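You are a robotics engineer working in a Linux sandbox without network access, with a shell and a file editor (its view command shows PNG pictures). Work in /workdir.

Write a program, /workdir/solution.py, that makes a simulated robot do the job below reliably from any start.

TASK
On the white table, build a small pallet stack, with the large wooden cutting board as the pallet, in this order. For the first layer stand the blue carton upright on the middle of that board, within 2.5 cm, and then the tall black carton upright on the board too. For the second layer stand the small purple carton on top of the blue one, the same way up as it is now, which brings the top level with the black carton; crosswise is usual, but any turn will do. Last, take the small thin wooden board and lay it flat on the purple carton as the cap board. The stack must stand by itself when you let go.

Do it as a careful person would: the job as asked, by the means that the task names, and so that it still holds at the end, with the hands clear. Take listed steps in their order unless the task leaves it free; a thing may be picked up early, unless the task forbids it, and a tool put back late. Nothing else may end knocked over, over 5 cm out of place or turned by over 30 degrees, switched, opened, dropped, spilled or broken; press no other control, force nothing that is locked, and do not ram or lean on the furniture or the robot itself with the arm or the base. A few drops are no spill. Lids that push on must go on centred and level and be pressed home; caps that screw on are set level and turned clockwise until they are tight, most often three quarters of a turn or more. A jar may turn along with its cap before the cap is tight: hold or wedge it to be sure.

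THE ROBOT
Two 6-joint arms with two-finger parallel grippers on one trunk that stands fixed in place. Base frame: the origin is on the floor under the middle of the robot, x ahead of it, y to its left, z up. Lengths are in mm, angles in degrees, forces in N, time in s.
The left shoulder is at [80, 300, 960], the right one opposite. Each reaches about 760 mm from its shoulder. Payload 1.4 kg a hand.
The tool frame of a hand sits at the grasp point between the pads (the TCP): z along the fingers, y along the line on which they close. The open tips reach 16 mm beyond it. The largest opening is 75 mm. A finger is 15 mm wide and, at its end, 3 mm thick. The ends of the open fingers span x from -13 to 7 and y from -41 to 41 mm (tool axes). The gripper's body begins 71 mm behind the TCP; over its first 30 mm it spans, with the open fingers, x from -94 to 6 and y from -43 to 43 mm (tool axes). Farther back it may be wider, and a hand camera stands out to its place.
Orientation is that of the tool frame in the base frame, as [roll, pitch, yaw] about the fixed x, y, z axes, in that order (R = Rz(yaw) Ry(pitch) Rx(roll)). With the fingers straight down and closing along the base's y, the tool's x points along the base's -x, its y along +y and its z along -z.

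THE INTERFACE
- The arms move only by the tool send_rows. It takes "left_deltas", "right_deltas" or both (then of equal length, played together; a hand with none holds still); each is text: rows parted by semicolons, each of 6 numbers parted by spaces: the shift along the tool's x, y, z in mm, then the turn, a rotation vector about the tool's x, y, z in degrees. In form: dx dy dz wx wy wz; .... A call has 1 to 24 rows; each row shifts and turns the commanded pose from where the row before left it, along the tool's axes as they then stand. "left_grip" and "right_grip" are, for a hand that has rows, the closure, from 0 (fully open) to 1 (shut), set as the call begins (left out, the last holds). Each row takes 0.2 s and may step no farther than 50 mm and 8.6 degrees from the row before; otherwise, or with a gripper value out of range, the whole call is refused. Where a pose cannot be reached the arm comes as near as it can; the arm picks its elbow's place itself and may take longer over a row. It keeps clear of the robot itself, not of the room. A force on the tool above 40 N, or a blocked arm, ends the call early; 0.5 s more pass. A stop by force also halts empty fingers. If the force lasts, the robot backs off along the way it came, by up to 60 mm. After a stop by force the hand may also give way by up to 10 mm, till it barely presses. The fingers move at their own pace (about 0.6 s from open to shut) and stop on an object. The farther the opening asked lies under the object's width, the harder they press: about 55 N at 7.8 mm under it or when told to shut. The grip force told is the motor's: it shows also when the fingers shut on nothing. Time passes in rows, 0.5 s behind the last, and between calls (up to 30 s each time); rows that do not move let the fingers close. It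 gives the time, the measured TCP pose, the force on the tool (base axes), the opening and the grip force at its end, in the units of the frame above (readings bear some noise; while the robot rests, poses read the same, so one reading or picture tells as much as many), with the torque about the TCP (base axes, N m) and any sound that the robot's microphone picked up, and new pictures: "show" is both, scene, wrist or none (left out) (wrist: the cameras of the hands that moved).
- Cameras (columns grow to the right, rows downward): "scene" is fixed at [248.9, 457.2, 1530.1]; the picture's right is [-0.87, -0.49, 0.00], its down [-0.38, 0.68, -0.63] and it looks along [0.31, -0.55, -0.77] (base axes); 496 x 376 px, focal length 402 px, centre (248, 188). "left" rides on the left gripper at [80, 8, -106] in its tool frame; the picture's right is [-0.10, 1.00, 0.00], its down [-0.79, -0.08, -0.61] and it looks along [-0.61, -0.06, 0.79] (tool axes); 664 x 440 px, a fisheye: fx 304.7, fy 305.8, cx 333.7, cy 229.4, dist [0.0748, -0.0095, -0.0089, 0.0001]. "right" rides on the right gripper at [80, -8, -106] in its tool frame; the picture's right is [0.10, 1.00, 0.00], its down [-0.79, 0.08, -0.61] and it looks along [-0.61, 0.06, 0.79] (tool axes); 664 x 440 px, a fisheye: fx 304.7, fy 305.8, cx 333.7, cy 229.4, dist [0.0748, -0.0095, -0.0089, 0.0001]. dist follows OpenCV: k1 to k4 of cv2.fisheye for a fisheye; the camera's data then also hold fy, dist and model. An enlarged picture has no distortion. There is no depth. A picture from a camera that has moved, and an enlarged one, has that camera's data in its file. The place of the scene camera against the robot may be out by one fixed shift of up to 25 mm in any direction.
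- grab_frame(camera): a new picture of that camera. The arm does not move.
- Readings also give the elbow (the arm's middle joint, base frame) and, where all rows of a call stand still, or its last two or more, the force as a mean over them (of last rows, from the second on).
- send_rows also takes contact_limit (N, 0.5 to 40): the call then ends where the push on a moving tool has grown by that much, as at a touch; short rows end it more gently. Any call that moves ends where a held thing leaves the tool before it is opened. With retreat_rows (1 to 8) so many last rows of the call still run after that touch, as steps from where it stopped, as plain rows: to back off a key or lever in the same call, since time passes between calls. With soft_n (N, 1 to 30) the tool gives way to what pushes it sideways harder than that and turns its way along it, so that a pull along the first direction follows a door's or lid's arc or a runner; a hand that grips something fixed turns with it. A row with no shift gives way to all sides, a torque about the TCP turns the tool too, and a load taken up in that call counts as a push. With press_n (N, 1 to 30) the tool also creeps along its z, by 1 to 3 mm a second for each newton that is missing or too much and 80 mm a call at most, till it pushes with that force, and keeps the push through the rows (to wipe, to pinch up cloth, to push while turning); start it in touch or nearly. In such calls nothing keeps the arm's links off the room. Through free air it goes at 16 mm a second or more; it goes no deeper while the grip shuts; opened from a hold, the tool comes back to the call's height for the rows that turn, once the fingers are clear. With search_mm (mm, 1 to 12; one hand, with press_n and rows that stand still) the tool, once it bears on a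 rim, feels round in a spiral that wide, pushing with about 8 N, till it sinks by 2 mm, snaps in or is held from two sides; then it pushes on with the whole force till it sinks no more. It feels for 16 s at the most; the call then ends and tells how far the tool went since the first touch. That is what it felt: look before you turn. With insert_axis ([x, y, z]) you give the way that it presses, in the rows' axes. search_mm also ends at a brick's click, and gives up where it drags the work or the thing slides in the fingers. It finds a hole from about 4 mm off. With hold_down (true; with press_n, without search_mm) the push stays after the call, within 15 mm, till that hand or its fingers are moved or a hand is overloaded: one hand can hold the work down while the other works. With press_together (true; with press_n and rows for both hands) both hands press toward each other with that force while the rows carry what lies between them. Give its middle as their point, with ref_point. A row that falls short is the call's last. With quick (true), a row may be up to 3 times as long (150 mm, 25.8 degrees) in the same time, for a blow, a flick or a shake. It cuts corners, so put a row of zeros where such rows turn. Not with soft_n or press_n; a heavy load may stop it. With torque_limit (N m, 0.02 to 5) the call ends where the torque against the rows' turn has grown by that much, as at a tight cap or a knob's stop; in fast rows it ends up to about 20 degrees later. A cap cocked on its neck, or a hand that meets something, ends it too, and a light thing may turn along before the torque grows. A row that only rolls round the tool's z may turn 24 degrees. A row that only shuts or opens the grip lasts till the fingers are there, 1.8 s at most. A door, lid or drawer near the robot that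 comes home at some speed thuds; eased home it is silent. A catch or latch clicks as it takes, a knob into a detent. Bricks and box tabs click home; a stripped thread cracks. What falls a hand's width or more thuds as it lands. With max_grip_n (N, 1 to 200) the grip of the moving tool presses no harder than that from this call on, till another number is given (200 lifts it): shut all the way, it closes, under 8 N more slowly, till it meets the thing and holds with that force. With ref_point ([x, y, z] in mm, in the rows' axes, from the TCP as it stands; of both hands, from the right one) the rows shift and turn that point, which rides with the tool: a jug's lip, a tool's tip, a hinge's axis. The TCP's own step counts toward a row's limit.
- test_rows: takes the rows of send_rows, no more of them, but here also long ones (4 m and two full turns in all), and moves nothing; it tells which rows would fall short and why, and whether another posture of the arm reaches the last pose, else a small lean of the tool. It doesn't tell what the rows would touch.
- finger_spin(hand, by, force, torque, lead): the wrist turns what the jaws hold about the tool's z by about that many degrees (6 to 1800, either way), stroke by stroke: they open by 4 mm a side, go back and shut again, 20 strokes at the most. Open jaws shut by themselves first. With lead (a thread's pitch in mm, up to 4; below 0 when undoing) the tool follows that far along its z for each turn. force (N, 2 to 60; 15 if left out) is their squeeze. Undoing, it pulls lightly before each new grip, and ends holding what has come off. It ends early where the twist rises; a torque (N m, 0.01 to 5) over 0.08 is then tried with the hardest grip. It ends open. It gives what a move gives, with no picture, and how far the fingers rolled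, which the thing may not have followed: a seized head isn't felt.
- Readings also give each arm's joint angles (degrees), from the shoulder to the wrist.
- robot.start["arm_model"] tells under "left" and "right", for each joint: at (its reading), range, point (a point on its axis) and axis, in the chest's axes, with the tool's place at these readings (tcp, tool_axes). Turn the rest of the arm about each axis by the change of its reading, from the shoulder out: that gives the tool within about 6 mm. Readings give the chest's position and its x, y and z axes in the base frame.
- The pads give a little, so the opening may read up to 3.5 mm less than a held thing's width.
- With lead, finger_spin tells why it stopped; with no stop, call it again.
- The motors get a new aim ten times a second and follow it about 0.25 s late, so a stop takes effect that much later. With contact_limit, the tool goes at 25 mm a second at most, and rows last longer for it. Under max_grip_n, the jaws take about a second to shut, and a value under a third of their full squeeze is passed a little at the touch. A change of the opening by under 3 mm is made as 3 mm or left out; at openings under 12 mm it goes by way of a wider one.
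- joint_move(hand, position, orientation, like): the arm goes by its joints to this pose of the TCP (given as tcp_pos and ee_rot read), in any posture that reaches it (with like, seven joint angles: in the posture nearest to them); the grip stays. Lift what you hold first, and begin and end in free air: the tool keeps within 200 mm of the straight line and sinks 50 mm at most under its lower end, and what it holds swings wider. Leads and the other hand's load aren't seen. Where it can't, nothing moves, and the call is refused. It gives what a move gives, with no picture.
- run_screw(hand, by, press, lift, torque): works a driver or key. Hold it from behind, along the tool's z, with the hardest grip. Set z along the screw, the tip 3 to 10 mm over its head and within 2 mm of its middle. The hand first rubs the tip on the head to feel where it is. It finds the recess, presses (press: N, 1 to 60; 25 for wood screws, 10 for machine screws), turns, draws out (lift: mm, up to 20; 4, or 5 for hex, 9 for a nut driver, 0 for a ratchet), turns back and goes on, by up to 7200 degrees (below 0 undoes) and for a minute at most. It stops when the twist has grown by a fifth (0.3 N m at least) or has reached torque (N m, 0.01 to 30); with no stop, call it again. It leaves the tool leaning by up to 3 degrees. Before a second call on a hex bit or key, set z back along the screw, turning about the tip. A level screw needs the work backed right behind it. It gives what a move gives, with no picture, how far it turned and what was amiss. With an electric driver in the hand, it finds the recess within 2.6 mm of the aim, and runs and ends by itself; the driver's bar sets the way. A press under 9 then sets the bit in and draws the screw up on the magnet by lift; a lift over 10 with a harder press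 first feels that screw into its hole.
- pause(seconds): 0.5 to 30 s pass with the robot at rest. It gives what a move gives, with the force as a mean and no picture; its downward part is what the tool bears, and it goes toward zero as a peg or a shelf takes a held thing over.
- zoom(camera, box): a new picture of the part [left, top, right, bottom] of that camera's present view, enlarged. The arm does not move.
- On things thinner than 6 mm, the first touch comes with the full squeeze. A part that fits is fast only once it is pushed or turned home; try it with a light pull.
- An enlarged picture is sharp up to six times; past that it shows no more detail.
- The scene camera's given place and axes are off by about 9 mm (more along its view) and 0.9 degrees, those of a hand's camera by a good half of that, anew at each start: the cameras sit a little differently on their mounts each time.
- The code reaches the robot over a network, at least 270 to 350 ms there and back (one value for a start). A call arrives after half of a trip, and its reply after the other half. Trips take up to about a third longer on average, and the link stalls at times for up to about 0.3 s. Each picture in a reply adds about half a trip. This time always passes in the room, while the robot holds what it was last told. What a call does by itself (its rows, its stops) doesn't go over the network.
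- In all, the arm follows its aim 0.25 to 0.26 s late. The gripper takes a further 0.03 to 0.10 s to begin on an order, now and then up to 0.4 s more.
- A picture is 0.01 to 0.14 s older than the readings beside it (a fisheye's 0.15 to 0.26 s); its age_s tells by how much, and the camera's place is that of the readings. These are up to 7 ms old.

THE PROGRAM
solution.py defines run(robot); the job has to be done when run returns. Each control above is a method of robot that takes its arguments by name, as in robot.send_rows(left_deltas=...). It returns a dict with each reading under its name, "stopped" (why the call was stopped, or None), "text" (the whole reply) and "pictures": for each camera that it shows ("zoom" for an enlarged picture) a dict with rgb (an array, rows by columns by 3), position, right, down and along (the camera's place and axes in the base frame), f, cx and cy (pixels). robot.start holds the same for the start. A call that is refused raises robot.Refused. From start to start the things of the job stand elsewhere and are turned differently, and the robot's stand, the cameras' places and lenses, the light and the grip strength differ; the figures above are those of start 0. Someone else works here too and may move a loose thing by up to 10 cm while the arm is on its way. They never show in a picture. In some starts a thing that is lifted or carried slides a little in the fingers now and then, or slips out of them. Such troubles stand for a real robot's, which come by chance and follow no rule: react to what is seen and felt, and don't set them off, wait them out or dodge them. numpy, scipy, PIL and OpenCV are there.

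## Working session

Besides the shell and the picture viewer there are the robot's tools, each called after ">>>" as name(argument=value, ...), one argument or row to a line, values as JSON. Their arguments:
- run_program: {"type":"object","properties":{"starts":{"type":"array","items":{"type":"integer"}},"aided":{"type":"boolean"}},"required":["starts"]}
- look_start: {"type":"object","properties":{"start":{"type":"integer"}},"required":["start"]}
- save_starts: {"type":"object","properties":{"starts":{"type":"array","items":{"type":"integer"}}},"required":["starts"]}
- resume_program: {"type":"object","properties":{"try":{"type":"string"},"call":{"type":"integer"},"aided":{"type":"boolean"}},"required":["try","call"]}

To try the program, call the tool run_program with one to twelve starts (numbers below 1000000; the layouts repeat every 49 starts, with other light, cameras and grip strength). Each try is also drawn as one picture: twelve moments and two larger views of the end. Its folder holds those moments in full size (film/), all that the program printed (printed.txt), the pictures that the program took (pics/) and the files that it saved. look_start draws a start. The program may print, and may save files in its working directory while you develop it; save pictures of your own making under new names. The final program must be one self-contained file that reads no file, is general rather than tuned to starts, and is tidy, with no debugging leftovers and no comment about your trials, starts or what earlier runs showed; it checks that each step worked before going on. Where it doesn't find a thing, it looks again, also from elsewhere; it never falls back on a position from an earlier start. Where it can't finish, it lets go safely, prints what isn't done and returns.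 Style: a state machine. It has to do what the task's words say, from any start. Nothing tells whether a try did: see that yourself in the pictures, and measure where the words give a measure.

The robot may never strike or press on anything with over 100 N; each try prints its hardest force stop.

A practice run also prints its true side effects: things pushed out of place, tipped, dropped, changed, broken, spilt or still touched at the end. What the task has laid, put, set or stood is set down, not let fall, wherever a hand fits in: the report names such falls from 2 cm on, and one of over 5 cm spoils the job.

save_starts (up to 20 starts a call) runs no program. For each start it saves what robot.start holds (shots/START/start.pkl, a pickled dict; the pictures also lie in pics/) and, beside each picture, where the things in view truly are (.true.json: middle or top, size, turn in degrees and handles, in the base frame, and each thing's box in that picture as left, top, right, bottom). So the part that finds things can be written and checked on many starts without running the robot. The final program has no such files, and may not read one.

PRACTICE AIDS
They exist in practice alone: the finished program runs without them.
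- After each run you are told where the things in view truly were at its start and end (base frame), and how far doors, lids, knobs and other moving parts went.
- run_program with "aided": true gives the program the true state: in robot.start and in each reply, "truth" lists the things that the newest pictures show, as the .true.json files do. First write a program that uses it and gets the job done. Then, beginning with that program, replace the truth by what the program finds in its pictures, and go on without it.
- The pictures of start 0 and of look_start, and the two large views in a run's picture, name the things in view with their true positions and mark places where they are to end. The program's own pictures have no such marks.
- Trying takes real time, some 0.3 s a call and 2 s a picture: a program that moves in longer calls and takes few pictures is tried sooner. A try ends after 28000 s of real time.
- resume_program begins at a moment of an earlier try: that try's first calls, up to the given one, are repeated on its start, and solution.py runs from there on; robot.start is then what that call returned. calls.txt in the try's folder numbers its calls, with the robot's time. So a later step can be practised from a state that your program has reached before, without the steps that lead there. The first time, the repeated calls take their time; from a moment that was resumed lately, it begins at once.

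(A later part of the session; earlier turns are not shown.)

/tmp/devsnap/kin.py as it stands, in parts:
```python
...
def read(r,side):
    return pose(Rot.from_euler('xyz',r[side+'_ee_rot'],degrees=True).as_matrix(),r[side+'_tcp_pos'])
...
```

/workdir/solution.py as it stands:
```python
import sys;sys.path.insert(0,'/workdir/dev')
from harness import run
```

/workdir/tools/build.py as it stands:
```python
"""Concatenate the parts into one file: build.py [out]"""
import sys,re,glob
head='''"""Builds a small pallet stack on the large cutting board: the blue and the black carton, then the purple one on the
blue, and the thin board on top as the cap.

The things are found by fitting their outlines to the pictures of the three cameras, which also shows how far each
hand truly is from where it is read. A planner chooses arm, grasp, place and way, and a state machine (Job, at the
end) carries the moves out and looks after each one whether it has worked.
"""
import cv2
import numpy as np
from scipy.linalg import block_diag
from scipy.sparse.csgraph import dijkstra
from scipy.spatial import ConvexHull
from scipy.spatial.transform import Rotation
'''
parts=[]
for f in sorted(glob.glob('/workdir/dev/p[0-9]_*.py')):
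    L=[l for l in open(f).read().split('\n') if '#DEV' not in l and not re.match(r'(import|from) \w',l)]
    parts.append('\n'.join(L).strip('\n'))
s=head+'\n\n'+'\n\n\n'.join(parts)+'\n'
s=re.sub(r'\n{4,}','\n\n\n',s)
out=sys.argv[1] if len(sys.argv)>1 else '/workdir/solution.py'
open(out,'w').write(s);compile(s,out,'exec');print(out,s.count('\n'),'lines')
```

>>> run_program(
  starts=[580,629,141,106,133,161,163,170,183,191,193,199],
  aided=true,
)

```text
start 580: the program ran to its end; ended at 941 s after 491 calls; force stops 0; side effects: none; picture: runs/038_start580/film.png
truly, at the start (base frame, mm): descaler box middle [641.0, 188.0, 825.0], turned 0.0 degrees; fruit board top [648.0, -97.0, 774.0], turned -3.0 degrees; clip box middle [630.0, 87.0, 862.0], turned -91.0 degrees; cream charger box middle [555.0, -345.0, 795.0], turned 99.0 degrees; sandwich board middle [670.0, -320.0, 885.0], turned 0.0 degrees; caddy tin middle [670.0, -320.0, 820.0], turned 0.0 degrees; wooden board middle [648.0, -97.0, 767.0], turned -3.0 degrees
truly, at the end (base frame, mm): descaler box middle [648.0, -95.0, 839.0], turned -33.0 degrees; fruit board top [648.0, -97.0, 774.0], turned -3.0 degrees; clip box middle [552.0, -37.0, 876.0], turned -96.0 degrees; cream charger box middle [648.0, -94.0, 938.0], turned -137.0 degrees; sandwich board middle [649.0, -93.0, 978.0], turned 72.0 degrees; bean-to-cup steam wand middle [358.0, -840.0, 1106.0], turned to -0.0 degrees (shut 0.0, open 50.0); caddy tin middle [670.0, -320.0, 820.0], turned 0.0 degrees
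truly, parts that move: bean-to-cup steam wand turns from 0 (shut) to 50 (open) degrees: -0 at the start, -0 to -0 on the way, -0 at the end
The stack is built.

start 629: the program ran to its end; ended at 1098 s after 536 calls; force stops 0; side effects: none; picture: runs/038_start629/film.png
truly, at the start (base frame, mm): descaler box middle [641.0, 188.0, 825.0], turned 0.0 degrees; fruit board top [648.0, -97.0, 774.0], turned -3.0 degrees; clip box middle [630.0, 87.0, 862.0], turned -91.0 degrees; cream charger box middle [555.0, -345.0, 795.0], turned 99.0 degrees; sandwich board middle [670.0, -320.0, 885.0], turned 0.0 degrees; caddy tin middle [670.0, -320.0, 820.0], turned 0.0 degrees; wooden board middle [648.0, -97.0, 767.0], turned -3.0 degrees
truly, at the end (base frame, mm): descaler box middle [651.0, -98.0, 839.0], turned -33.0 degrees; fruit board top [648.0, -97.0, 774.0], turned -3.0 degrees; clip box middle [558.0, -36.0, 876.0], turned -3.0 degrees; cream charger box middle [651.0, -99.0, 938.0], turned -138.0 degrees; sandwich board middle [655.0, -104.0, 978.0], turned 52.0 degrees; bean-to-cup steam wand middle [358.0, -840.0, 1106.0], turned to -0.0 degrees (shut 0.0, open 50.0); caddy tin middle [670.0, -320.0, 820.0], turned 0.0 degrees
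truly, parts that move: bean-to-cup steam wand turns from 0 (shut) to 50 (open) degrees: -0 at the start, -0 to -0 on the way, -0 at the end
Interrupted: out of reach
The stack is built.

start 141: the program ran to its end; ended at 1086 s after 533 calls; force stops 0; side effects: none; picture: runs/038_start141/film.png
truly, at the start (base frame, mm): descaler box middle [513.0, 82.0, 825.0], turned 0.0 degrees; fruit board top [576.0, -126.0, 774.0], turned -90.0 degrees; clip box middle [471.0, 163.0, 862.0], turned -100.0 degrees; cream charger box middle [465.0, -345.0, 795.0], turned -133.0 degrees; sandwich board middle [570.0, -370.0, 885.0], turned 0.0 degrees; caddy tin middle [570.0, -370.0, 820.0], turned 0.0 degrees; wooden board middle [576.0, -126.0, 767.0], turned -90.0 degrees; menu wedge middle [650.0, 410.0, 665.0], turned -90.0 degrees; spare hopper middle [680.0, 570.0, 690.0], turned 0.0 degrees
truly, at the end (base frame, mm): descaler box middle [574.0, -126.0, 839.0], turned -31.0 degrees; fruit board top [576.0, -126.0, 774.0], turned -90.0 degrees; clip box middle [631.0, -26.0, 876.0], turned -179.0 degrees; cream charger box middle [575.0, -122.0, 938.0], turned 150.0 degrees; sandwich board middle [574.0, -117.0, 978.0], turned 0.0 degrees; caddy tin middle [570.0, -370.0, 820.0], turned 0.0 degrees; bean-to-cup steam wand middle [258.0, -890.0, 1106.0], turned to -0.0 degrees (shut 0.0, open 50.0)
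truly, parts that move: bean-to-cup steam wand turns from 0 (shut) to 50 (open) degrees: -0 at the start, -0 to -0 on the way, -0 at the end
The stack is built.

start 106: the program ran to its end; ended at 938 s after 468 calls; force stops 0; side effects: none; picture: runs/038_start106/film.png
truly, at the start (base frame, mm): descaler box middle [536.0, 148.0, 825.0], turned 0.0 degrees; clip box middle [424.0, 194.0, 862.0], turned -14.0 degrees; cream charger box middle [531.0, -315.0, 795.0], turned -105.0 degrees; sandwich board middle [620.0, -370.0, 885.0], turned 0.0 degrees; caddy tin middle [620.0, -370.0, 820.0], turned 0.0 degrees; wooden board middle [584.0, -75.0, 767.0], turned 178.0 degrees; menu wedge middle [700.0, 410.0, 665.0], turned -90.0 degrees
truly, at the end (base frame, mm): descaler box middle [583.0, -77.0, 839.0], turned -1.0 degrees; fruit board top [584.0, -75.0, 774.0], turned 178.0 degrees; clip box middle [484.0, -24.0, 876.0], turned -92.0 degrees; cream charger box middle [583.0, -76.0, 938.0], turned -120.0 degrees; sandwich board middle [582.0, -75.0, 978.0], turned 90.0 degrees; caddy tin middle [620.0, -370.0, 820.0], turned 0.0 degrees
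truly, parts that move: bean-to-cup steam wand turns from 0 (shut) to 50 (open) degrees: -0 at the start, -0 to -0 on the way, -0 at the end
The stack is built.

start 133: the program ran to its end; ended at 889 s after 457 calls; force stops 0; side effects: none; picture: runs/038_start133/film.png
truly, at the start (base frame, mm): descaler box middle [627.0, 143.0, 825.0], turned 0.0 degrees; fruit board top [624.0, -131.0, 774.0], turned 13.0 degrees; clip box middle [513.0, 115.0, 862.0], turned 21.0 degrees; cream charger box middle [473.0, -324.0, 795.0], turned -33.0 degrees; sandwich board middle [620.0, -370.0, 885.0], turned 0.0 degrees; caddy tin middle [620.0, -370.0, 820.0], turned 0.0 degrees; wooden board middle [624.0, -131.0, 767.0], turned 13.0 degrees; menu wedge middle [700.0, 410.0, 665.0], turned -90.0 degrees
truly, at the end (base frame, mm): descaler box middle [624.0, -131.0, 839.0], turned -32.0 degrees; fruit board top [624.0, -131.0, 774.0], turned 13.0 degrees; clip box middle [518.0, -98.0, 876.0], turned -77.0 degrees; cream charger box middle [625.0, -130.0, 938.0], turned 59.0 degrees; sandwich board middle [627.0, -134.0, 978.0], turned 87.0 degrees; caddy tin middle [620.0, -370.0, 820.0], turned 0.0 degrees; bean-to-cup steam wand middle [308.0, -890.0, 1106.0], turned to -0.0 degrees (shut 0.0, open 50.0)
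truly, parts that move: bean-to-cup steam wand turns from 0 (shut) to 50 (open) degrees: -0 at the start, -0 to -0 on the way, -0 at the end
The stack is built.

start 161: the program ran to its end; ended at 906 s after 430 calls; force stops 0; side effects: none; picture: runs/038_start161/film.png
truly, at the start (base frame, mm): descaler box middle [590.0, 179.0, 825.0], turned 0.0 degrees; fruit board top [509.0, -67.0, 774.0], turned 79.0 degrees; clip box middle [377.0, 196.0, 862.0], turned 7.0 degrees; cream charger box middle [452.0, -314.0, 795.0], turned 127.0 degrees; sandwich board middle [570.0, -320.0, 885.0], turned 0.0 degrees; caddy tin middle [570.0, -320.0, 820.0], turned 0.0 degrees; wooden board middle [509.0, -67.0, 767.0], turned 79.0 degrees; menu wedge middle [650.0, 460.0, 665.0], turned -90.0 degrees
truly, at the end (base frame, mm): descaler box middle [510.0, -69.0, 839.0], turned -11.0 degrees; fruit board top [509.0, -67.0, 774.0], turned 79.0 degrees; clip box middle [470.0, 39.0, 876.0], turned -13.0 degrees; cream charger box middle [508.0, -66.0, 938.0], turned -174.0 degrees; sandwich board middle [507.0, -65.0, 978.0], turned 6.0 degrees; caddy tin middle [570.0, -320.0, 820.0], turned 0.0 degrees; bean-to-cup steam wand middle [258.0, -840.0, 1106.0], turned to -0.0 degrees (shut 0.0, open 50.0)
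truly, parts that move: bean-to-cup steam wand turns from 0 (shut) to 50 (open) degrees: -0 at the start, -0 to -0 on the way, -0 at the end
The stack is built.

start 163: the program ran to its end; ended at 698 s after 356 calls; force stops 0; side effects: none; picture: runs/038_start163/film.png
truly, at the start (base frame, mm): descaler box middle [696.0, 193.0, 825.0], turned 0.0 degrees; fruit board top [595.0, -59.0, 774.0], turned 86.0 degrees; clip box middle [451.0, 157.0, 862.0], turned -162.0 degrees; cream charger box middle [434.0, -274.0, 795.0], turned 159.0 degrees; sandwich board middle [570.0, -320.0, 885.0], turned 0.0 degrees; caddy tin middle [570.0, -320.0, 820.0], turned 0.0 degrees; wooden board middle [595.0, -59.0, 767.0], turned 86.0 degrees; menu wedge middle [650.0, 460.0, 665.0], turned -90.0 degrees
truly, at the end (base frame, mm): descaler box middle [594.0, -61.0, 839.0], turned -3.0 degrees; fruit board top [595.0, -59.0, 774.0], turned 86.0 degrees; clip box middle [546.0, 40.0, 876.0], turned 176.0 degrees; cream charger box middle [591.0, -61.0, 938.0], turned -137.0 degrees; sandwich board middle [592.0, -59.0, 978.0], turned 23.0 degrees; bean-to-cup steam wand middle [258.0, -840.0, 1106.0], turned to -0.0 degrees (shut 0.0, open 50.0); caddy tin middle [570.0, -320.0, 820.0], turned 0.0 degrees
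truly, parts that move: bean-to-cup steam wand turns from 0 (shut) to 50 (open) degrees: -0 at the start, -0 to -0 on the way, -0 at the end
The stack is built.

start 170: the program ran to its end; ended at 782 s after 390 calls; force stops 0; side effects: none; picture: runs/038_start170/film.png
truly, at the start (base frame, mm): descaler box middle [733.0, 50.0, 825.0], turned 0.0 degrees; fruit board top [492.0, -38.0, 774.0], turned -6.0 degrees; clip box middle [542.0, 150.0, 862.0], turned -40.0 degrees; cream charger box middle [477.0, -341.0, 795.0], turned 61.0 degrees; sandwich board middle [620.0, -370.0, 885.0], turned 0.0 degrees; caddy tin middle [620.0, -370.0, 820.0], turned 0.0 degrees; wooden board middle [492.0, -38.0, 767.0], turned -6.0 degrees; menu wedge middle [700.0, 410.0, 665.0], turned -90.0 degrees
truly, at the end (base frame, mm): descaler box middle [489.0, -39.0, 839.0], turned -6.0 degrees; fruit board top [492.0, -38.0, 774.0], turned -6.0 degrees; clip box middle [397.0, 21.0, 876.0], turned -95.0 degrees; cream charger box middle [489.0, -40.0, 938.0], turned 84.0 degrees; sandwich board middle [487.0, -45.0, 978.0], turned 61.0 degrees; caddy tin middle [620.0, -370.0, 820.0], turned 0.0 degrees
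truly, parts that move: bean-to-cup steam wand turns from 0 (shut) to 50 (open) degrees: -0 at the start, -0 to -0 on the way, -0 at the end
The stack is built.

start 183: the program ran to its end; ended at 676 s after 363 calls; force stops 0; side effects: none; picture: runs/038_start183/film.png
truly, at the start (base frame, mm): descaler box middle [603.0, 120.0, 825.0], turned 0.0 degrees; fruit board top [579.0, -68.0, 774.0], turned -8.0 degrees; clip box middle [404.0, 174.0, 862.0], turned 144.0 degrees; cream charger box middle [357.0, -227.0, 795.0], turned 174.0 degrees; sandwich board middle [570.0, -370.0, 885.0], turned 0.0 degrees; caddy tin middle [570.0, -370.0, 820.0], turned 0.0 degrees; wooden board middle [579.0, -68.0, 767.0], turned -8.0 degrees; menu wedge middle [650.0, 410.0, 665.0], turned -90.0 degrees; spare hopper middle [680.0, 570.0, 690.0], turned 0.0 degrees
truly, at the end (base frame, mm): descaler box middle [578.0, -70.0, 839.0], turned -8.0 degrees; fruit board top [579.0, -68.0, 774.0], turned -8.0 degrees; clip box middle [490.0, 1.0, 876.0], turned 83.0 degrees; cream charger box middle [578.0, -69.0, 938.0], turned -127.0 degrees; sandwich board middle [576.0, -71.0, 978.0], turned 52.0 degrees; caddy tin middle [570.0, -370.0, 820.0], turned 0.0 degrees; bean-to-cup steam wand middle [258.0, -890.0, 1106.0], turned to -0.0 degrees (shut 0.0, open 50.0)
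truly, parts that move: bean-to-cup steam wand turns from 0 (shut) to 50 (open) degrees: -0 at the start, -0 to -0 on the way, -0 at the end
The stack is built.

start 191: the program ran to its end; ended at 950 s after 423 calls; force stops 0; side effects: none; picture: runs/038_start191/film.png
truly, at the start (base frame, mm): descaler box middle [610.0, 261.0, 825.0], turned 0.0 degrees; fruit board top [530.0, 52.0, 774.0], turned -176.0 degrees; clip box middle [424.0, 265.0, 862.0], turned -99.0 degrees; cream charger box middle [499.0, -128.0, 795.0], turned -27.0 degrees; sandwich board middle [620.0, -270.0, 885.0], turned 0.0 degrees; caddy tin middle [620.0, -270.0, 820.0], turned 0.0 degrees; wooden board middle [530.0, 52.0, 767.0], turned -176.0 degrees; menu wedge middle [700.0, 510.0, 665.0], turned -90.0 degrees
truly, at the end (base frame, mm): descaler box middle [526.0, 51.0, 839.0], turned 4.0 degrees; fruit board top [530.0, 52.0, 774.0], turned -176.0 degrees; clip box middle [428.0, 100.0, 876.0], turned 95.0 degrees; cream charger box middle [527.0, 52.0, 938.0], turned -72.0 degrees; sandwich board middle [526.0, 54.0, 978.0], turned 88.0 degrees; caddy tin middle [620.0, -270.0, 820.0], turned 0.0 degrees
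truly, parts that move: bean-to-cup steam wand turns from 0 (shut) to 50 (open) degrees: -0 at the start, -0 to -0 on the way, -0 at the end
The stack is built.

start 193: the program ran to its end; ended at 884 s after 446 calls; force stops 0; side effects: none; picture: runs/038_start193/film.png
truly, at the start (base frame, mm): descaler box middle [755.0, 98.0, 825.0], turned 0.0 degrees; fruit board top [693.0, -105.0, 774.0], turned -166.0 degrees; clip box middle [475.0, 180.0, 862.0], turned -135.0 degrees; cream charger box middle [539.0, -356.0, 795.0], turned -75.0 degrees; sandwich board middle [670.0, -370.0, 885.0], turned 0.0 degrees; caddy tin middle [670.0, -370.0, 820.0], turned 0.0 degrees; wooden board middle [693.0, -105.0, 767.0], turned -166.0 degrees
truly, at the end (base frame, mm): descaler box middle [691.0, -107.0, 839.0], turned -32.0 degrees; fruit board top [693.0, -105.0, 774.0], turned -166.0 degrees; clip box middle [586.0, -69.0, 876.0], turned -165.0 degrees; cream charger box middle [691.0, -109.0, 938.0], turned 58.0 degrees; sandwich board middle [692.0, -111.0, 978.0], turned 77.0 degrees; caddy tin middle [670.0, -370.0, 820.0], turned 0.0 degrees
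truly, parts that move: bean-to-cup steam wand turns from 0 (shut) to 50 (open) degrees: -0 at the start, -0 to -0 on the way, -0 at the end
The stack is built.

start 199: the program ran to its end; ended at 975 s after 469 calls; force stops 0; side effects: none; picture: runs/038_start199/film.png
truly, at the start (base frame, mm): descaler box middle [619.0, 290.0, 825.0], turned 0.0 degrees; fruit board top [625.0, 19.0, 774.0], turned 50.0 degrees; clip box middle [499.0, 290.0, 862.0], turned 29.0 degrees; cream charger box middle [572.0, -293.0, 795.0], turned -114.0 degrees; sandwich board middle [670.0, -270.0, 885.0], turned 0.0 degrees; caddy tin middle [670.0, -270.0, 820.0], turned 0.0 degrees; wooden board middle [625.0, 19.0, 767.0], turned 50.0 degrees
truly, at the end (base frame, mm): descaler box middle [626.0, 18.0, 839.0], turned 5.0 degrees; fruit board top [625.0, 19.0, 774.0], turned 49.0 degrees; clip box middle [650.0, 131.0, 876.0], turned -40.0 degrees; cream charger box middle [624.0, 22.0, 938.0], turned -174.0 degrees; sandwich board middle [624.0, 20.0, 978.0], turned -15.0 degrees; bean-to-cup steam wand middle [358.0, -790.0, 1106.0], turned to -0.0 degrees (shut 0.0, open 50.0)
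truly, parts that move: bean-to-cup steam wand turns from 0 (shut) to 50 (open) degrees: -0 at the start, -0 to -0 on the way, -0 at the end
The stack is built.
```

```bash
cd /workdir; for d in runs/038_*; do echo "== $d"; grep -E '!!|STOP|stopped|^(fetch|search|lower|withdraw|recover|back_out)' $d/trace.txt | cut -c1-170; done
```

```text
== runs/038_start106
fetch t=69 cpu=42 black left cost 15.1 serves blue tilt 60 at [ 0.   0.  48.5] target [676.6 167.2 862.5]
fetch t=255 cpu=95 blue left cost 2.9 serves None tilt 70 at [ 0.  0. 23.] target [590.4 -82.2 838.3]
fetch t=378 cpu=124 black left cost 66.3 serves None tilt 60 at [ 0.   0.  48.5] target [493.3 -24.  876. ]
fetch t=536 cpu=166 purple right cost 18.4 serves purple DRAG tilt -0 at [42.  0. 17.] target [ 444.6 -292.   794.4]
fetch t=639 cpu=181 purple right cost 7.3 serves None tilt 50 at [0. 0. 6.] target [589.1 -83.3 938.6]
fetch t=766 cpu=214 cap right cost 4.2 serves None tilt 0 at [-73.  44.   0.] target [589.6 -83.5 978.7]
  !! [420] cap moved [ 620. -370.  885.] -> [ 620. -371.  888.] yaw 0->0 tilt 5
withdraw t=920 cpu=255 
== runs/038_start133
fetch t=68 cpu=29 black left cost 17.2 serves blue tilt 60 at [ 0.   0.  48.5] target [520.5   1.4 862.4]
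fetch t=231 cpu=67 blue left cost 3.3 serves None tilt 70 at [ 0.  0. 23.] target [ 622.6 -139.4  838.7]
fetch t=379 cpu=100 black left cost 12.9 serves None tilt 60 at [ 0.   0.  48.5] target [ 514.9 -106.2  875.7]
fetch t=526 cpu=142 purple right cost 9.2 serves None tilt 50 at [10. -0.  6.] target [ 622.5 -138.8  939. ]
fetch t=689 cpu=182 cap right cost 5.4 serves None tilt 0 at [-73.  44.   0.] target [ 623.8 -140.   978.9]
  !! [398] cap moved [ 620. -370.  886.] -> [ 621. -371.  892.] yaw 1->1 tilt 10
withdraw t=857 cpu=223 
== runs/038_start141
fetch t=68 cpu=34 black right cost 13.8 serves blue tilt 60 at [ 0.   0.  48.5] target [422.6 -73.5 862.5]
fetch t=275 cpu=98 blue right cost 2.9 serves None tilt 40 at [ 0.  0. 23.] target [ 577.  -124.5  838.6]
fetch t=385 cpu=126 black right cost 15.1 serves None tilt 60 at [ 0.   0.  48.5] target [631.4 -26.  876.5]
fetch t=560 cpu=199 purple right cost 13.6 serves None tilt -40 at [-20.   0.   6.] target [ 576.  -125.5  939. ]
fetch t=725 cpu=255 purple right cost 9.6 serves None tilt 60 at [-10.   0.  17.] target [ 576.3 -125.8  938.3]
fetch t=897 cpu=314 cap right cost 4.3 serves None tilt 0 at [-73. -44.   0.] target [ 577.3 -122.2  978.4]
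  !! [488] cap moved [ 570. -370.  885.] -> [ 571. -370.  889.] yaw 0->0 tilt 5
withdraw t=1064 cpu=366 
== runs/038_start161
fetch t=69 cpu=37 blue left cost 4.2 serves None tilt 40 at [ 0.  0. 23.] target [514.9 -73.4 839. ]
fetch t=248 cpu=107 black left cost 16.0 serves None tilt 20 at [ 0.   0.  48.5] target [480.4  34.5 876.5]
fetch t=335 cpu=133 black left cost 15.1 serves None tilt 20 at [ 0.   0.  48.5] target [480.4  34.3 876.3]
fetch t=423 cpu=171 purple right cost 8.5 serves purple DRAG tilt -30 at [42.  0.  6.] target [ 397.2 -350.3  794.8]
fetch t=547 cpu=191 purple right cost 6.8 serves None tilt 30 at [0. 0. 6.] target [516.  -74.5 939.4]
fetch t=695 cpu=236 cap right cost 4.2 serves None tilt 0 at [-73. -44.   0.] target [514.9 -72.3 979.3]
  !! [384] cap moved [ 570. -320.  885.] -> [ 571. -320.  889.] yaw 0->0 tilt 5
withdraw t=882 cpu=284 
== runs/038_start163
fetch t=67 cpu=39 blue left cost 4.3 serves None tilt 60 at [ 0.  0. 39.] target [607.5 -59.8 838.9]
fetch t=193 cpu=67 black left cost 9.6 serves None tilt 60 at [ 0.   0.  48.5] target [560.6  43.3 876.1]
fetch t=319 cpu=103 purple right cost 7.9 serves None tilt 50 at [10. -0.  6.] target [606.7 -61.  939. ]
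fetch t=489 cpu=151 cap right cost 4.3 serves None tilt 0 at [-73.  44.   0.] target [605.9 -61.8 978.6]
  !! [292] cap moved [ 570. -320.  885.] -> [ 570. -320.  889.] yaw 0->0 tilt 5
withdraw t=652 cpu=196 
== runs/038_start170
fetch t=70 cpu=53 blue left cost 10.3 serves None tilt 70 at [-20.   0.  39.] target [491.2 -42.  838.9]
fetch t=206 cpu=78 black left cost 11.5 serves None tilt 60 at [ 0.   0.  48.5] target [397.   23.1 876.3]
fetch t=362 cpu=114 purple right cost 8.7 serves None tilt -40 at [0. 0. 6.] target [488.8 -42.4 939.4]
  !! [187] purple moved [ 477. -341.  795.] -> [ 451. -396.  795.] yaw 61->61 tilt 0
  !! [188] purple moved [ 451. -396.  795.] -> [ 442. -418.  795.] yaw 61->63 tilt 0
fetch t=396 cpu=124 purple right cost 6.5 serves None tilt 40 at [0. 0. 6.] target [488.8 -43.6 939.4]
fetch t=542 cpu=163 cap right cost 4.5 serves None tilt 0 at [-73.  44.   0.] target [487.4 -42.3 979.3]
withdraw t=714 cpu=211 
== runs/038_start183
fetch t=66 cpu=22 blue left cost 4.9 serves None tilt 50 at [ 0.  0. 39.] target [579.3 -64.  839. ]
fetch t=185 cpu=48 black left cost 10.5 serves None tilt 60 at [ 0.   0.  48.5] target [488.8   2.8 876.2]
fetch t=330 cpu=84 purple right cost 7.5 serves None tilt 40 at [0. 0. 6.] target [579.6 -64.8 938.8]
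fetch t=456 cpu=119 cap right cost 4.3 serves None tilt 0 at [-73.  44.   0.] target [580.  -64.2 978.9]
  !! [289] cap moved [ 570. -370.  885.] -> [ 570. -371.  888.] yaw 0->0 tilt 5
withdraw t=625 cpu=168 
== runs/038_start191
fetch t=71 cpu=33 black left cost 15.0 serves blue tilt 20 at [ 0.   0.  48.5] target [431.3 197.4 862.5]
fetch t=238 cpu=76 blue left cost 2.5 serves None tilt 40 at [ 0.  0. 23.] target [538.4  58.3 839.1]
fetch t=407 cpu=141 black left cost 10.6 serves None tilt 20 at [ 0.   0.  48.5] target [436.  104.7 876.6]
fetch t=546 cpu=198 purple left cost 7.3 serves None tilt 40 at [ 0.  0. 17.] target [536.1  56.8 938.7]
fetch t=708 cpu=252 cap right cost 3.2 serves None tilt 0 at [-73.  44.   0.] target [538.   57.7 978.5]
withdraw t=904 cpu=304 
== runs/038_start193
fetch t=68 cpu=38 black right cost 24.9 serves blue tilt 60 at [ 0.   0.  48.5] target [ 474.1 -121.6  862.5]
fetch t=213 cpu=79 blue left cost 8.1 serves None tilt 80 at [-10.   0.  39.] target [ 694.3 -110.   838.8]
fetch t=347 cpu=102 black right cost 69.9 serves None tilt 60 at [ 0.   0.  48.5] target [588.8 -75.1 876.1]
fetch t=464 cpu=129 purple right cost 12.4 serves purple DRAG tilt -20 at [42.  0.  6.] target [ 479.1 -272.   794.8]
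fetch t=550 cpu=143 purple right cost 9.9 serves None tilt 70 at [0. 0. 6.] target [ 694.1 -111.5  938.8]
fetch t=700 cpu=176 cap right cost 6.0 serves None tilt 0 at [-73.  44.   0.] target [ 695.4 -113.2  979. ]
  !! [388] cap moved [ 670. -370.  885.] -> [ 671. -370.  889.] yaw 0->0 tilt 5
withdraw t=856 cpu=217 
== runs/038_start199
fetch t=71 cpu=30 black left cost 13.7 serves blue tilt 20 at [ 0.   0.  48.5] target [478.  143.2 862.5]
fetch t=193 cpu=59 blue left cost 3.3 serves None tilt 70 at [ 0.  0. 23.] target [629.   12.1 838.8]
fetch t=350 cpu=102 black left cost 66.2 serves None tilt 60 at [ 0.   0.  48.5] target [652.9 122.1 876.1]
fetch t=493 cpu=152 purple right cost 8.8 serves purple DRAG tilt -20 at [-42.   0.   6.] target [ 484.6 -301.9  794.8]
fetch t=583 cpu=165 purple right cost 6.5 serves None tilt 60 at [0. 0. 6.] target [629.7  10.4 938.9]
fetch t=730 cpu=204 cap left cost 3.7 serves None tilt 0 at [-73.  44.   0.] target [630.4  12.5 979. ]
withdraw t=942 cpu=254 
== runs/038_start580
fetch t=68 cpu=52 blue left cost 8.8 serves None tilt 70 at [ 0.  0. 23.] target [643.7 -94.4 838.9]
withdraw t=235 cpu=89 
withdraw t=285 cpu=97 
fetch t=289 cpu=102 black left cost 74.6 serves None tilt 70 at [15.  -0.  48.5] target [547.6 -35.8 876.3]
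  !! [165] black moved [630.  87. 862.] -> [629.  88. 863.] yaw -91->-86 tilt 0
fetch t=389 cpu=130 cap right cost 32.2 serves purple tilt 0 at [-73.  44.   0.] target [ 689.9 -317.5  884.8]
fetch t=543 cpu=172 purple right cost 13.0 serves None tilt 50 at [10. -0. 17.] target [645.5 -92.2 938.8]
fetch t=749 cpu=220 cap right cost 5.6 serves None tilt 0 at [-73.  44.   0.] target [646.6 -92.3 979. ]
  !! [434] cap moved [ 683. -337.  885.] -> [ 684. -337.  888.] yaw 75->75 tilt 6
withdraw t=905 cpu=264 
== runs/038_start629
fetch t=69 cpu=62 blue left cost 8.8 serves None tilt 70 at [ 0.  0. 23.] target [646.1 -97.1 838.9]
withdraw t=244 cpu=96 
withdraw t=295 cpu=104 
fetch t=298 cpu=110 black left cost 73.9 serves None tilt 70 at [15.  -0.  48.5] target [549.7 -38.8 876.3]
stopped out of reach t=353 cpu=116 
recover t=353 cpu=116 
fetch t=437 cpu=151 cap right cost 35.3 serves purple tilt 0 at [-73.  44.   0.] target [ 692.9 -320.4  885.2]
fetch t=627 cpu=202 purple right cost 14.8 serves None tilt 50 at [20. -0.  6.] target [650.8 -98.8 939. ]
fetch t=845 cpu=249 cap right cost 7.5 serves None tilt 0 at [-73.  44.   0.] target [650.8 -99.2 978.9]
  !! [468] cap moved [ 683. -340.  885.] -> [ 683. -339.  888.] yaw 73->73 tilt 6
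withdraw t=1039 cpu=319 
```

```bash
cd /workdir; sed -n '/^fetch t=248/,/^fetch t=423/p' runs/038_start161/trace.txt | cut -c1-190 | head -70; echo ======; sed -n '/^fetch t=560/,/^fetch t=725/p' runs/038_start141/trace.txt | cut -c1-190 | head -80
```

```text
fetch t=248 cpu=107 black left cost 16.0 serves None tilt 20 at [ 0.   0.  48.5] target [480.4  34.5 876.5]
  [92] *bla 0/0+26/36+18/48(-1,0,1,-1)  
  [95] *bla 0/0+26/41+21/48(-1,0,1,-1)  
  [99]   
  [102] *bla 28/51+26/41+20/46(-1,2,1,-0)  
  [105]   
  [109]   
enter t=292 cpu=119 
  [112]   
  [116]   
grip t=304 cpu=120 
gripped t=309 cpu=120 open 59.6 force [-1.1  0.2  2.6] grip 12.1
lift t=309 cpu=120 
  [121] BLA 86/107+17/30+15/27(-0,1,-0,1) grasp [ 0.7 -0.1 68.3] lean 1.5/1 z 867 
set_down t=314 cpu=122 black left cost 16.0 serves None tilt 20 at [ 0.   0.  48.5] target [384.3 191.2 863. ]
  [124] BLA 88/106+16/30+13/27(-0,2,-1,1) grasp [ 0.7 -0.2 68.3] lean 0.2/0 z 869 
  [127] BLA 86/106+22/29+14/26(0,2,-1,1) grasp [ 0.7 -0.1 68.3] lean 0.4/0 z 862 
let_go t=324 cpu=125 open 59.4 force [-0.2 -0.7  0.1] grip 11.3
unloaded t=328 cpu=125 open 59.4 force [-4.1  0.  -0.2] grip 11.3
released t=330 cpu=125 open 75.0 force [-0.6 -0.8  0.7] grip 0.0
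  [132]   
choose t=335 cpu=126 
fetch t=335 cpu=133 black left cost 15.1 serves None tilt 20 at [ 0.   0.  48.5] target [480.4  34.3 876.3]
  [136]   
enter t=347 cpu=134 
  [139]   
  [143]   
grip t=359 cpu=136 
gripped t=366 cpu=136 open 59.1 force [ 4.1 -1.6  0.1] grip 12.4
lift t=366 cpu=136 
  [150] BLA 86/96+17/27+13/25(-0,1,-1,2) grasp [-1.1 -0.3 49.1] lean 0.1/0 z 885 
aim t=371 cpu=138 
  [153] BLA 83/97+19/28+13/27(0,1,-1,1) grasp [-1.  -0.4 49.2] lean 0.3/0 z 900 
  [156] BLA 77/95+22/31+14/27(1,1,-0,-0) grasp [-1.6  0.1 48.3] lean 0.4/0 z 916 
  [159] BLA 72/96+26/33+9/26(2,1,-0,-1) grasp [-2.1 -0.  48.4] lean 0.1/0 z 907 
  [162] BLA 68/96+18/25+8/26(2,0,-1,0) grasp [-2.  -0.3 48.9] lean 0.1/0 z 896 
set_down t=399 cpu=149 black left cost 14.1 serves None tilt 20 at [-1.1 -0.3 49.1] target [480.5  34.2 876.2]
  [165] BLA 76/98+12/22+7/25(1,1,-2,2) grasp [-1.8 -0.6 49.6] lean 0.1/0 z 882 
  [169] BLA 69/98+10/17+7/25(1,2,-2,1) grasp [-0.9 -0.1 49.2] lean 0.5/0 z 875 
let_go t=411 cpu=152 open 59.1 force [-5.   3.6 -3.2] grip 11.8
unloaded t=415 cpu=152 open 59.1 force [-5.4  3.4  1. ] grip 11.7
released t=417 cpu=152 open 75.0 force [-2.8  1.3  0.6] grip 0.0
  [174]   
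choose t=423 cpu=153 
fetch t=423 cpu=171 purple right cost 8.5 serves purple DRAG tilt -30 at [42.  0.  6.] target [ 397.2 -350.3  794.8]
======
fetch t=560 cpu=199 purple right cost 13.6 serves None tilt -40 at [-20.   0.   6.] target [ 576.  -125.5  939. ]
  [285]   
  [288] *tin 5/10+7/14+0/2(0,-2,-0,0)  
  [291]   
  [294]   
  [298]   
  [301]   
  [304]   
  [307]   
  [310]   
  [313] *tin 4/10+3/4+0/2(0,-2,-0,0)  
  [316]   
  [320] *tin 4/10+1/5+1/2(0,-2,-0,0)  
  [323] *tin 4/10+0/8+0/2(0,-2,-0,0)  
  [326] *tin 4/10+0/8+0/2(0,-2,-0,0)  
  [330] *tin 5/10+0/10+0/2(0,-2,-0,0)  
enter t=654 cpu=215 
  [335]   
  [339]   
grip t=669 cpu=217 
gripped t=675 cpu=217 open 39.0 force [-2.1  0.7  1.6] grip 13.8
lift t=675 cpu=217 
  [345] PUR 5/15+69/79+0/0(-2,-2,-4,0) grasp [-19.3   0.1   8.6] lean 1.1/0 z 813 
aim t=680 cpu=218 
   dev [346] 12 mm 2.5 deg
  [348] PUR 13/16+53/62+5/11(-2,-1,1,-0) grasp [-13.7   0.4  40.7] lean 2.4/3 z 797 
aim t=703 cpu=238 
set_down t=703 cpu=238 purple right cost 0.9 serves purple tilt -42 at [-13.7   0.4  40.7] target [ 428.7 -327.7  795. ]
  [353] PUR 12/15+53/62+5/10(-2,-2,0,-0) grasp [-13.6   0.3  40.8] lean 0.4/0 z 802 
  [356] PUR 13/16+51/62+4/7(-2,-1,1,-0) grasp [-13.7   0.5  40.7] lean 0.5/1 z 796 
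let_go t=716 cpu=241 open 39.0 force [-1.6 -0.3 -0.7] grip 14.1
unloaded t=719 cpu=241 open 39.0 force [ 1.5 -0.9  1.7] grip 14.0
released t=721 cpu=241 open 58.0 force [ 0.5 -0.9  1.4] grip 0.0
  [361]   
choose t=725 cpu=242 
fetch t=725 cpu=255 purple right cost 9.6 serves None tilt 60 at [-10.   0.  17.] target [ 576.3 -125.8  938.3]
```

```bash
cd /workdir; sed -n '/^fetch t=298/,/^fetch t=437/p' runs/038_start629/trace.txt | cut -c1-190 | head -70; echo =====; sed -n '/^fetch t=362/,/^fetch t=396/p' runs/038_start170/trace.txt | cut -c1-190 | head -40
```

```text
fetch t=298 cpu=110 black left cost 73.9 serves None tilt 70 at [15.  -0.  48.5] target [549.7 -38.8 876.3]
  [140]   
  [143]   
  [147]   
enter t=321 cpu=112 
  [150]   
   dev [151] 11 mm 1.0 deg
   dev [152] 10 mm 1.2 deg
  [158]   
grip t=339 cpu=114 
gripped t=347 cpu=114 open 60.0 force [6.6 1.6 1.5] grip 15.6
lift t=347 cpu=114 
   dev [163] 12 mm 1.6 deg
  [165] BLA 79/93+15/15+8/15(1,-1,2,2) grasp [12.3 -0.2 78. ] lean 1.6/2 z 865 
set_down t=353 cpu=116 black left cost 73.9 serves None tilt 70 at [15.  -0.  48.5] target [626.7  86.3 862.8]
stopped out of reach t=353 cpu=116 
recover t=353 cpu=116 
   dev [166] 24 mm 4.1 deg
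  [168] BLA 77/92+15/15+10/14(1,-0,2,1) grasp [12.5 -0.5 77.3] lean 1.3/1 z 865 
aim t=359 cpu=118 
  [171] BLA 78/92+13/14+7/14(-1,-1,2,0) grasp [12.3 -0.5 77.2] lean 0.9/0 z 899 
  [174] BLA 80/92+14/14+9/10(-0,-2,3,-1) grasp [12.8 -0.6 76.5] lean 0.8/1 z 911 
  [177] BLA 83/93+15/15+17/20(-0,-1,3,-0) grasp [12.4 -0.6 76.7] lean 0.7/1 z 913 
  [180] BLA 83/93+15/17+38/41(0,1,2,1) grasp [11.8 -0.5 77. ] lean 0.9/1 z 912 
  [183] BLA 85/95+18/19+38/40(-0,1,1,-0) grasp [11.1 -0.4 84.1] lean 1.6/1 z 906 
aim t=401 cpu=133 
  [186] BLA 86/96+16/19+35/39(-1,1,1,1) grasp [11.  -0.4 84.2] lean 0.5/1 z 896 
set_down t=410 cpu=139 black left cost 65.4 serves None tilt 75 at [11.1 -0.4 84.1] target [555.1 -33.6 876.4]
  [191] BLA 86/96+19/21+33/39(-0,1,2,-1) grasp [11.1 -0.4 84.2] lean 0.3/0 z 882 
  [195] BLA 85/95+19/21+31/39(-0,0,2,0) grasp [11.1 -0.4 84.1] lean 0.6/1 z 879 
let_go t=426 cpu=142 open 58.8 force [0.8 0.1 0.3] grip 16.5
unloaded t=430 cpu=142 open 58.8 force [-2.   1.1  1.1] grip 16.2
released t=432 cpu=142 open 74.8 force [-1.8  1.7 -0.1] grip 0.1
  [200]   
choose t=437 cpu=143 
fetch t=437 cpu=151 cap right cost 35.3 serves purple tilt 0 at [-73.  44.   0.] target [ 692.9 -320.4  885.2]
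=====
fetch t=362 cpu=114 purple right cost 8.7 serves None tilt -40 at [0. 0. 6.] target [488.8 -42.4 939.4]
  [177] *tin 0/1+15/27+0/0(0,-2,0,0)  
  [183] *tin 0/1+18/18+0/0(11,2,0,0)  
  [186] *tin 0/1+16/24+0/0(11,2,0,0)  
  !! [187] purple moved [ 477. -341.  795.] -> [ 451. -396.  795.] yaw 61->61 tilt 0
  !! [188] purple moved [ 451. -396.  795.] -> [ 442. -418.  795.] yaw 61->63 tilt 0
  [189] *tin 0/1+17/21+0/0(7,-1,0,0)  
choose t=396 cpu=120 
fetch t=396 cpu=124 purple right cost 6.5 serves None tilt 40 at [0. 0. 6.] target [488.8 -43.6 939.4]
```

View /workdir/runs/038_start629/film.png

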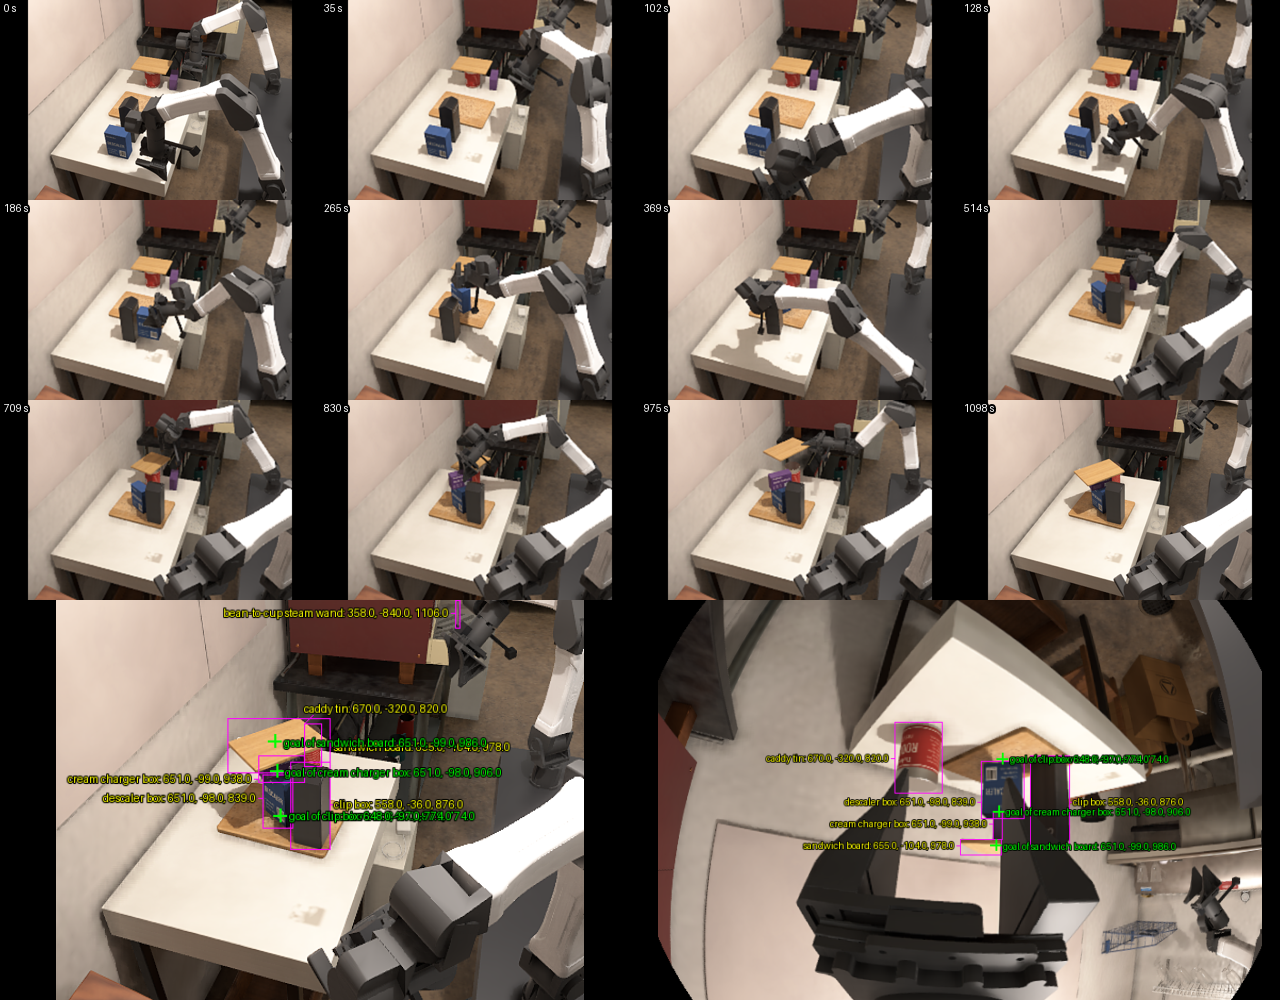

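```bash
cd /workdir; python3 tools/build.py; cp -r dev dev_bak_038; python3 -m pyflakes solution.py 2>&1 | head; awk '{ if (length($0)>m) m=length($0) } END {print m}' solution.py; grep -nE 'LOG|DEBUG|NOTE|DEV|open\(|pickle|truth' solution.py; python3 - <<'E'
import ast,re,collections
s=open('/workdir/solution.py').read()
t=ast.parse(s)
names=[]
for n in ast.walk(t):
    if isinstance(n,(ast.FunctionDef,ast.ClassDef)): names.append(n.name)
for n in t.body:
    if isinstance(n,ast.Assign):
        for x in n.targets:
            names+= [y.id for y in ast.walk(x) if isinstance(y,ast.Name)]
for n in set(names):
    if len(re.findall(r'\b'+n+r'\b',s))<2: print('unused',n)
E
```

```text
/workdir/solution.py 2158 lines
python3.13: No module named pyflakes
132
```

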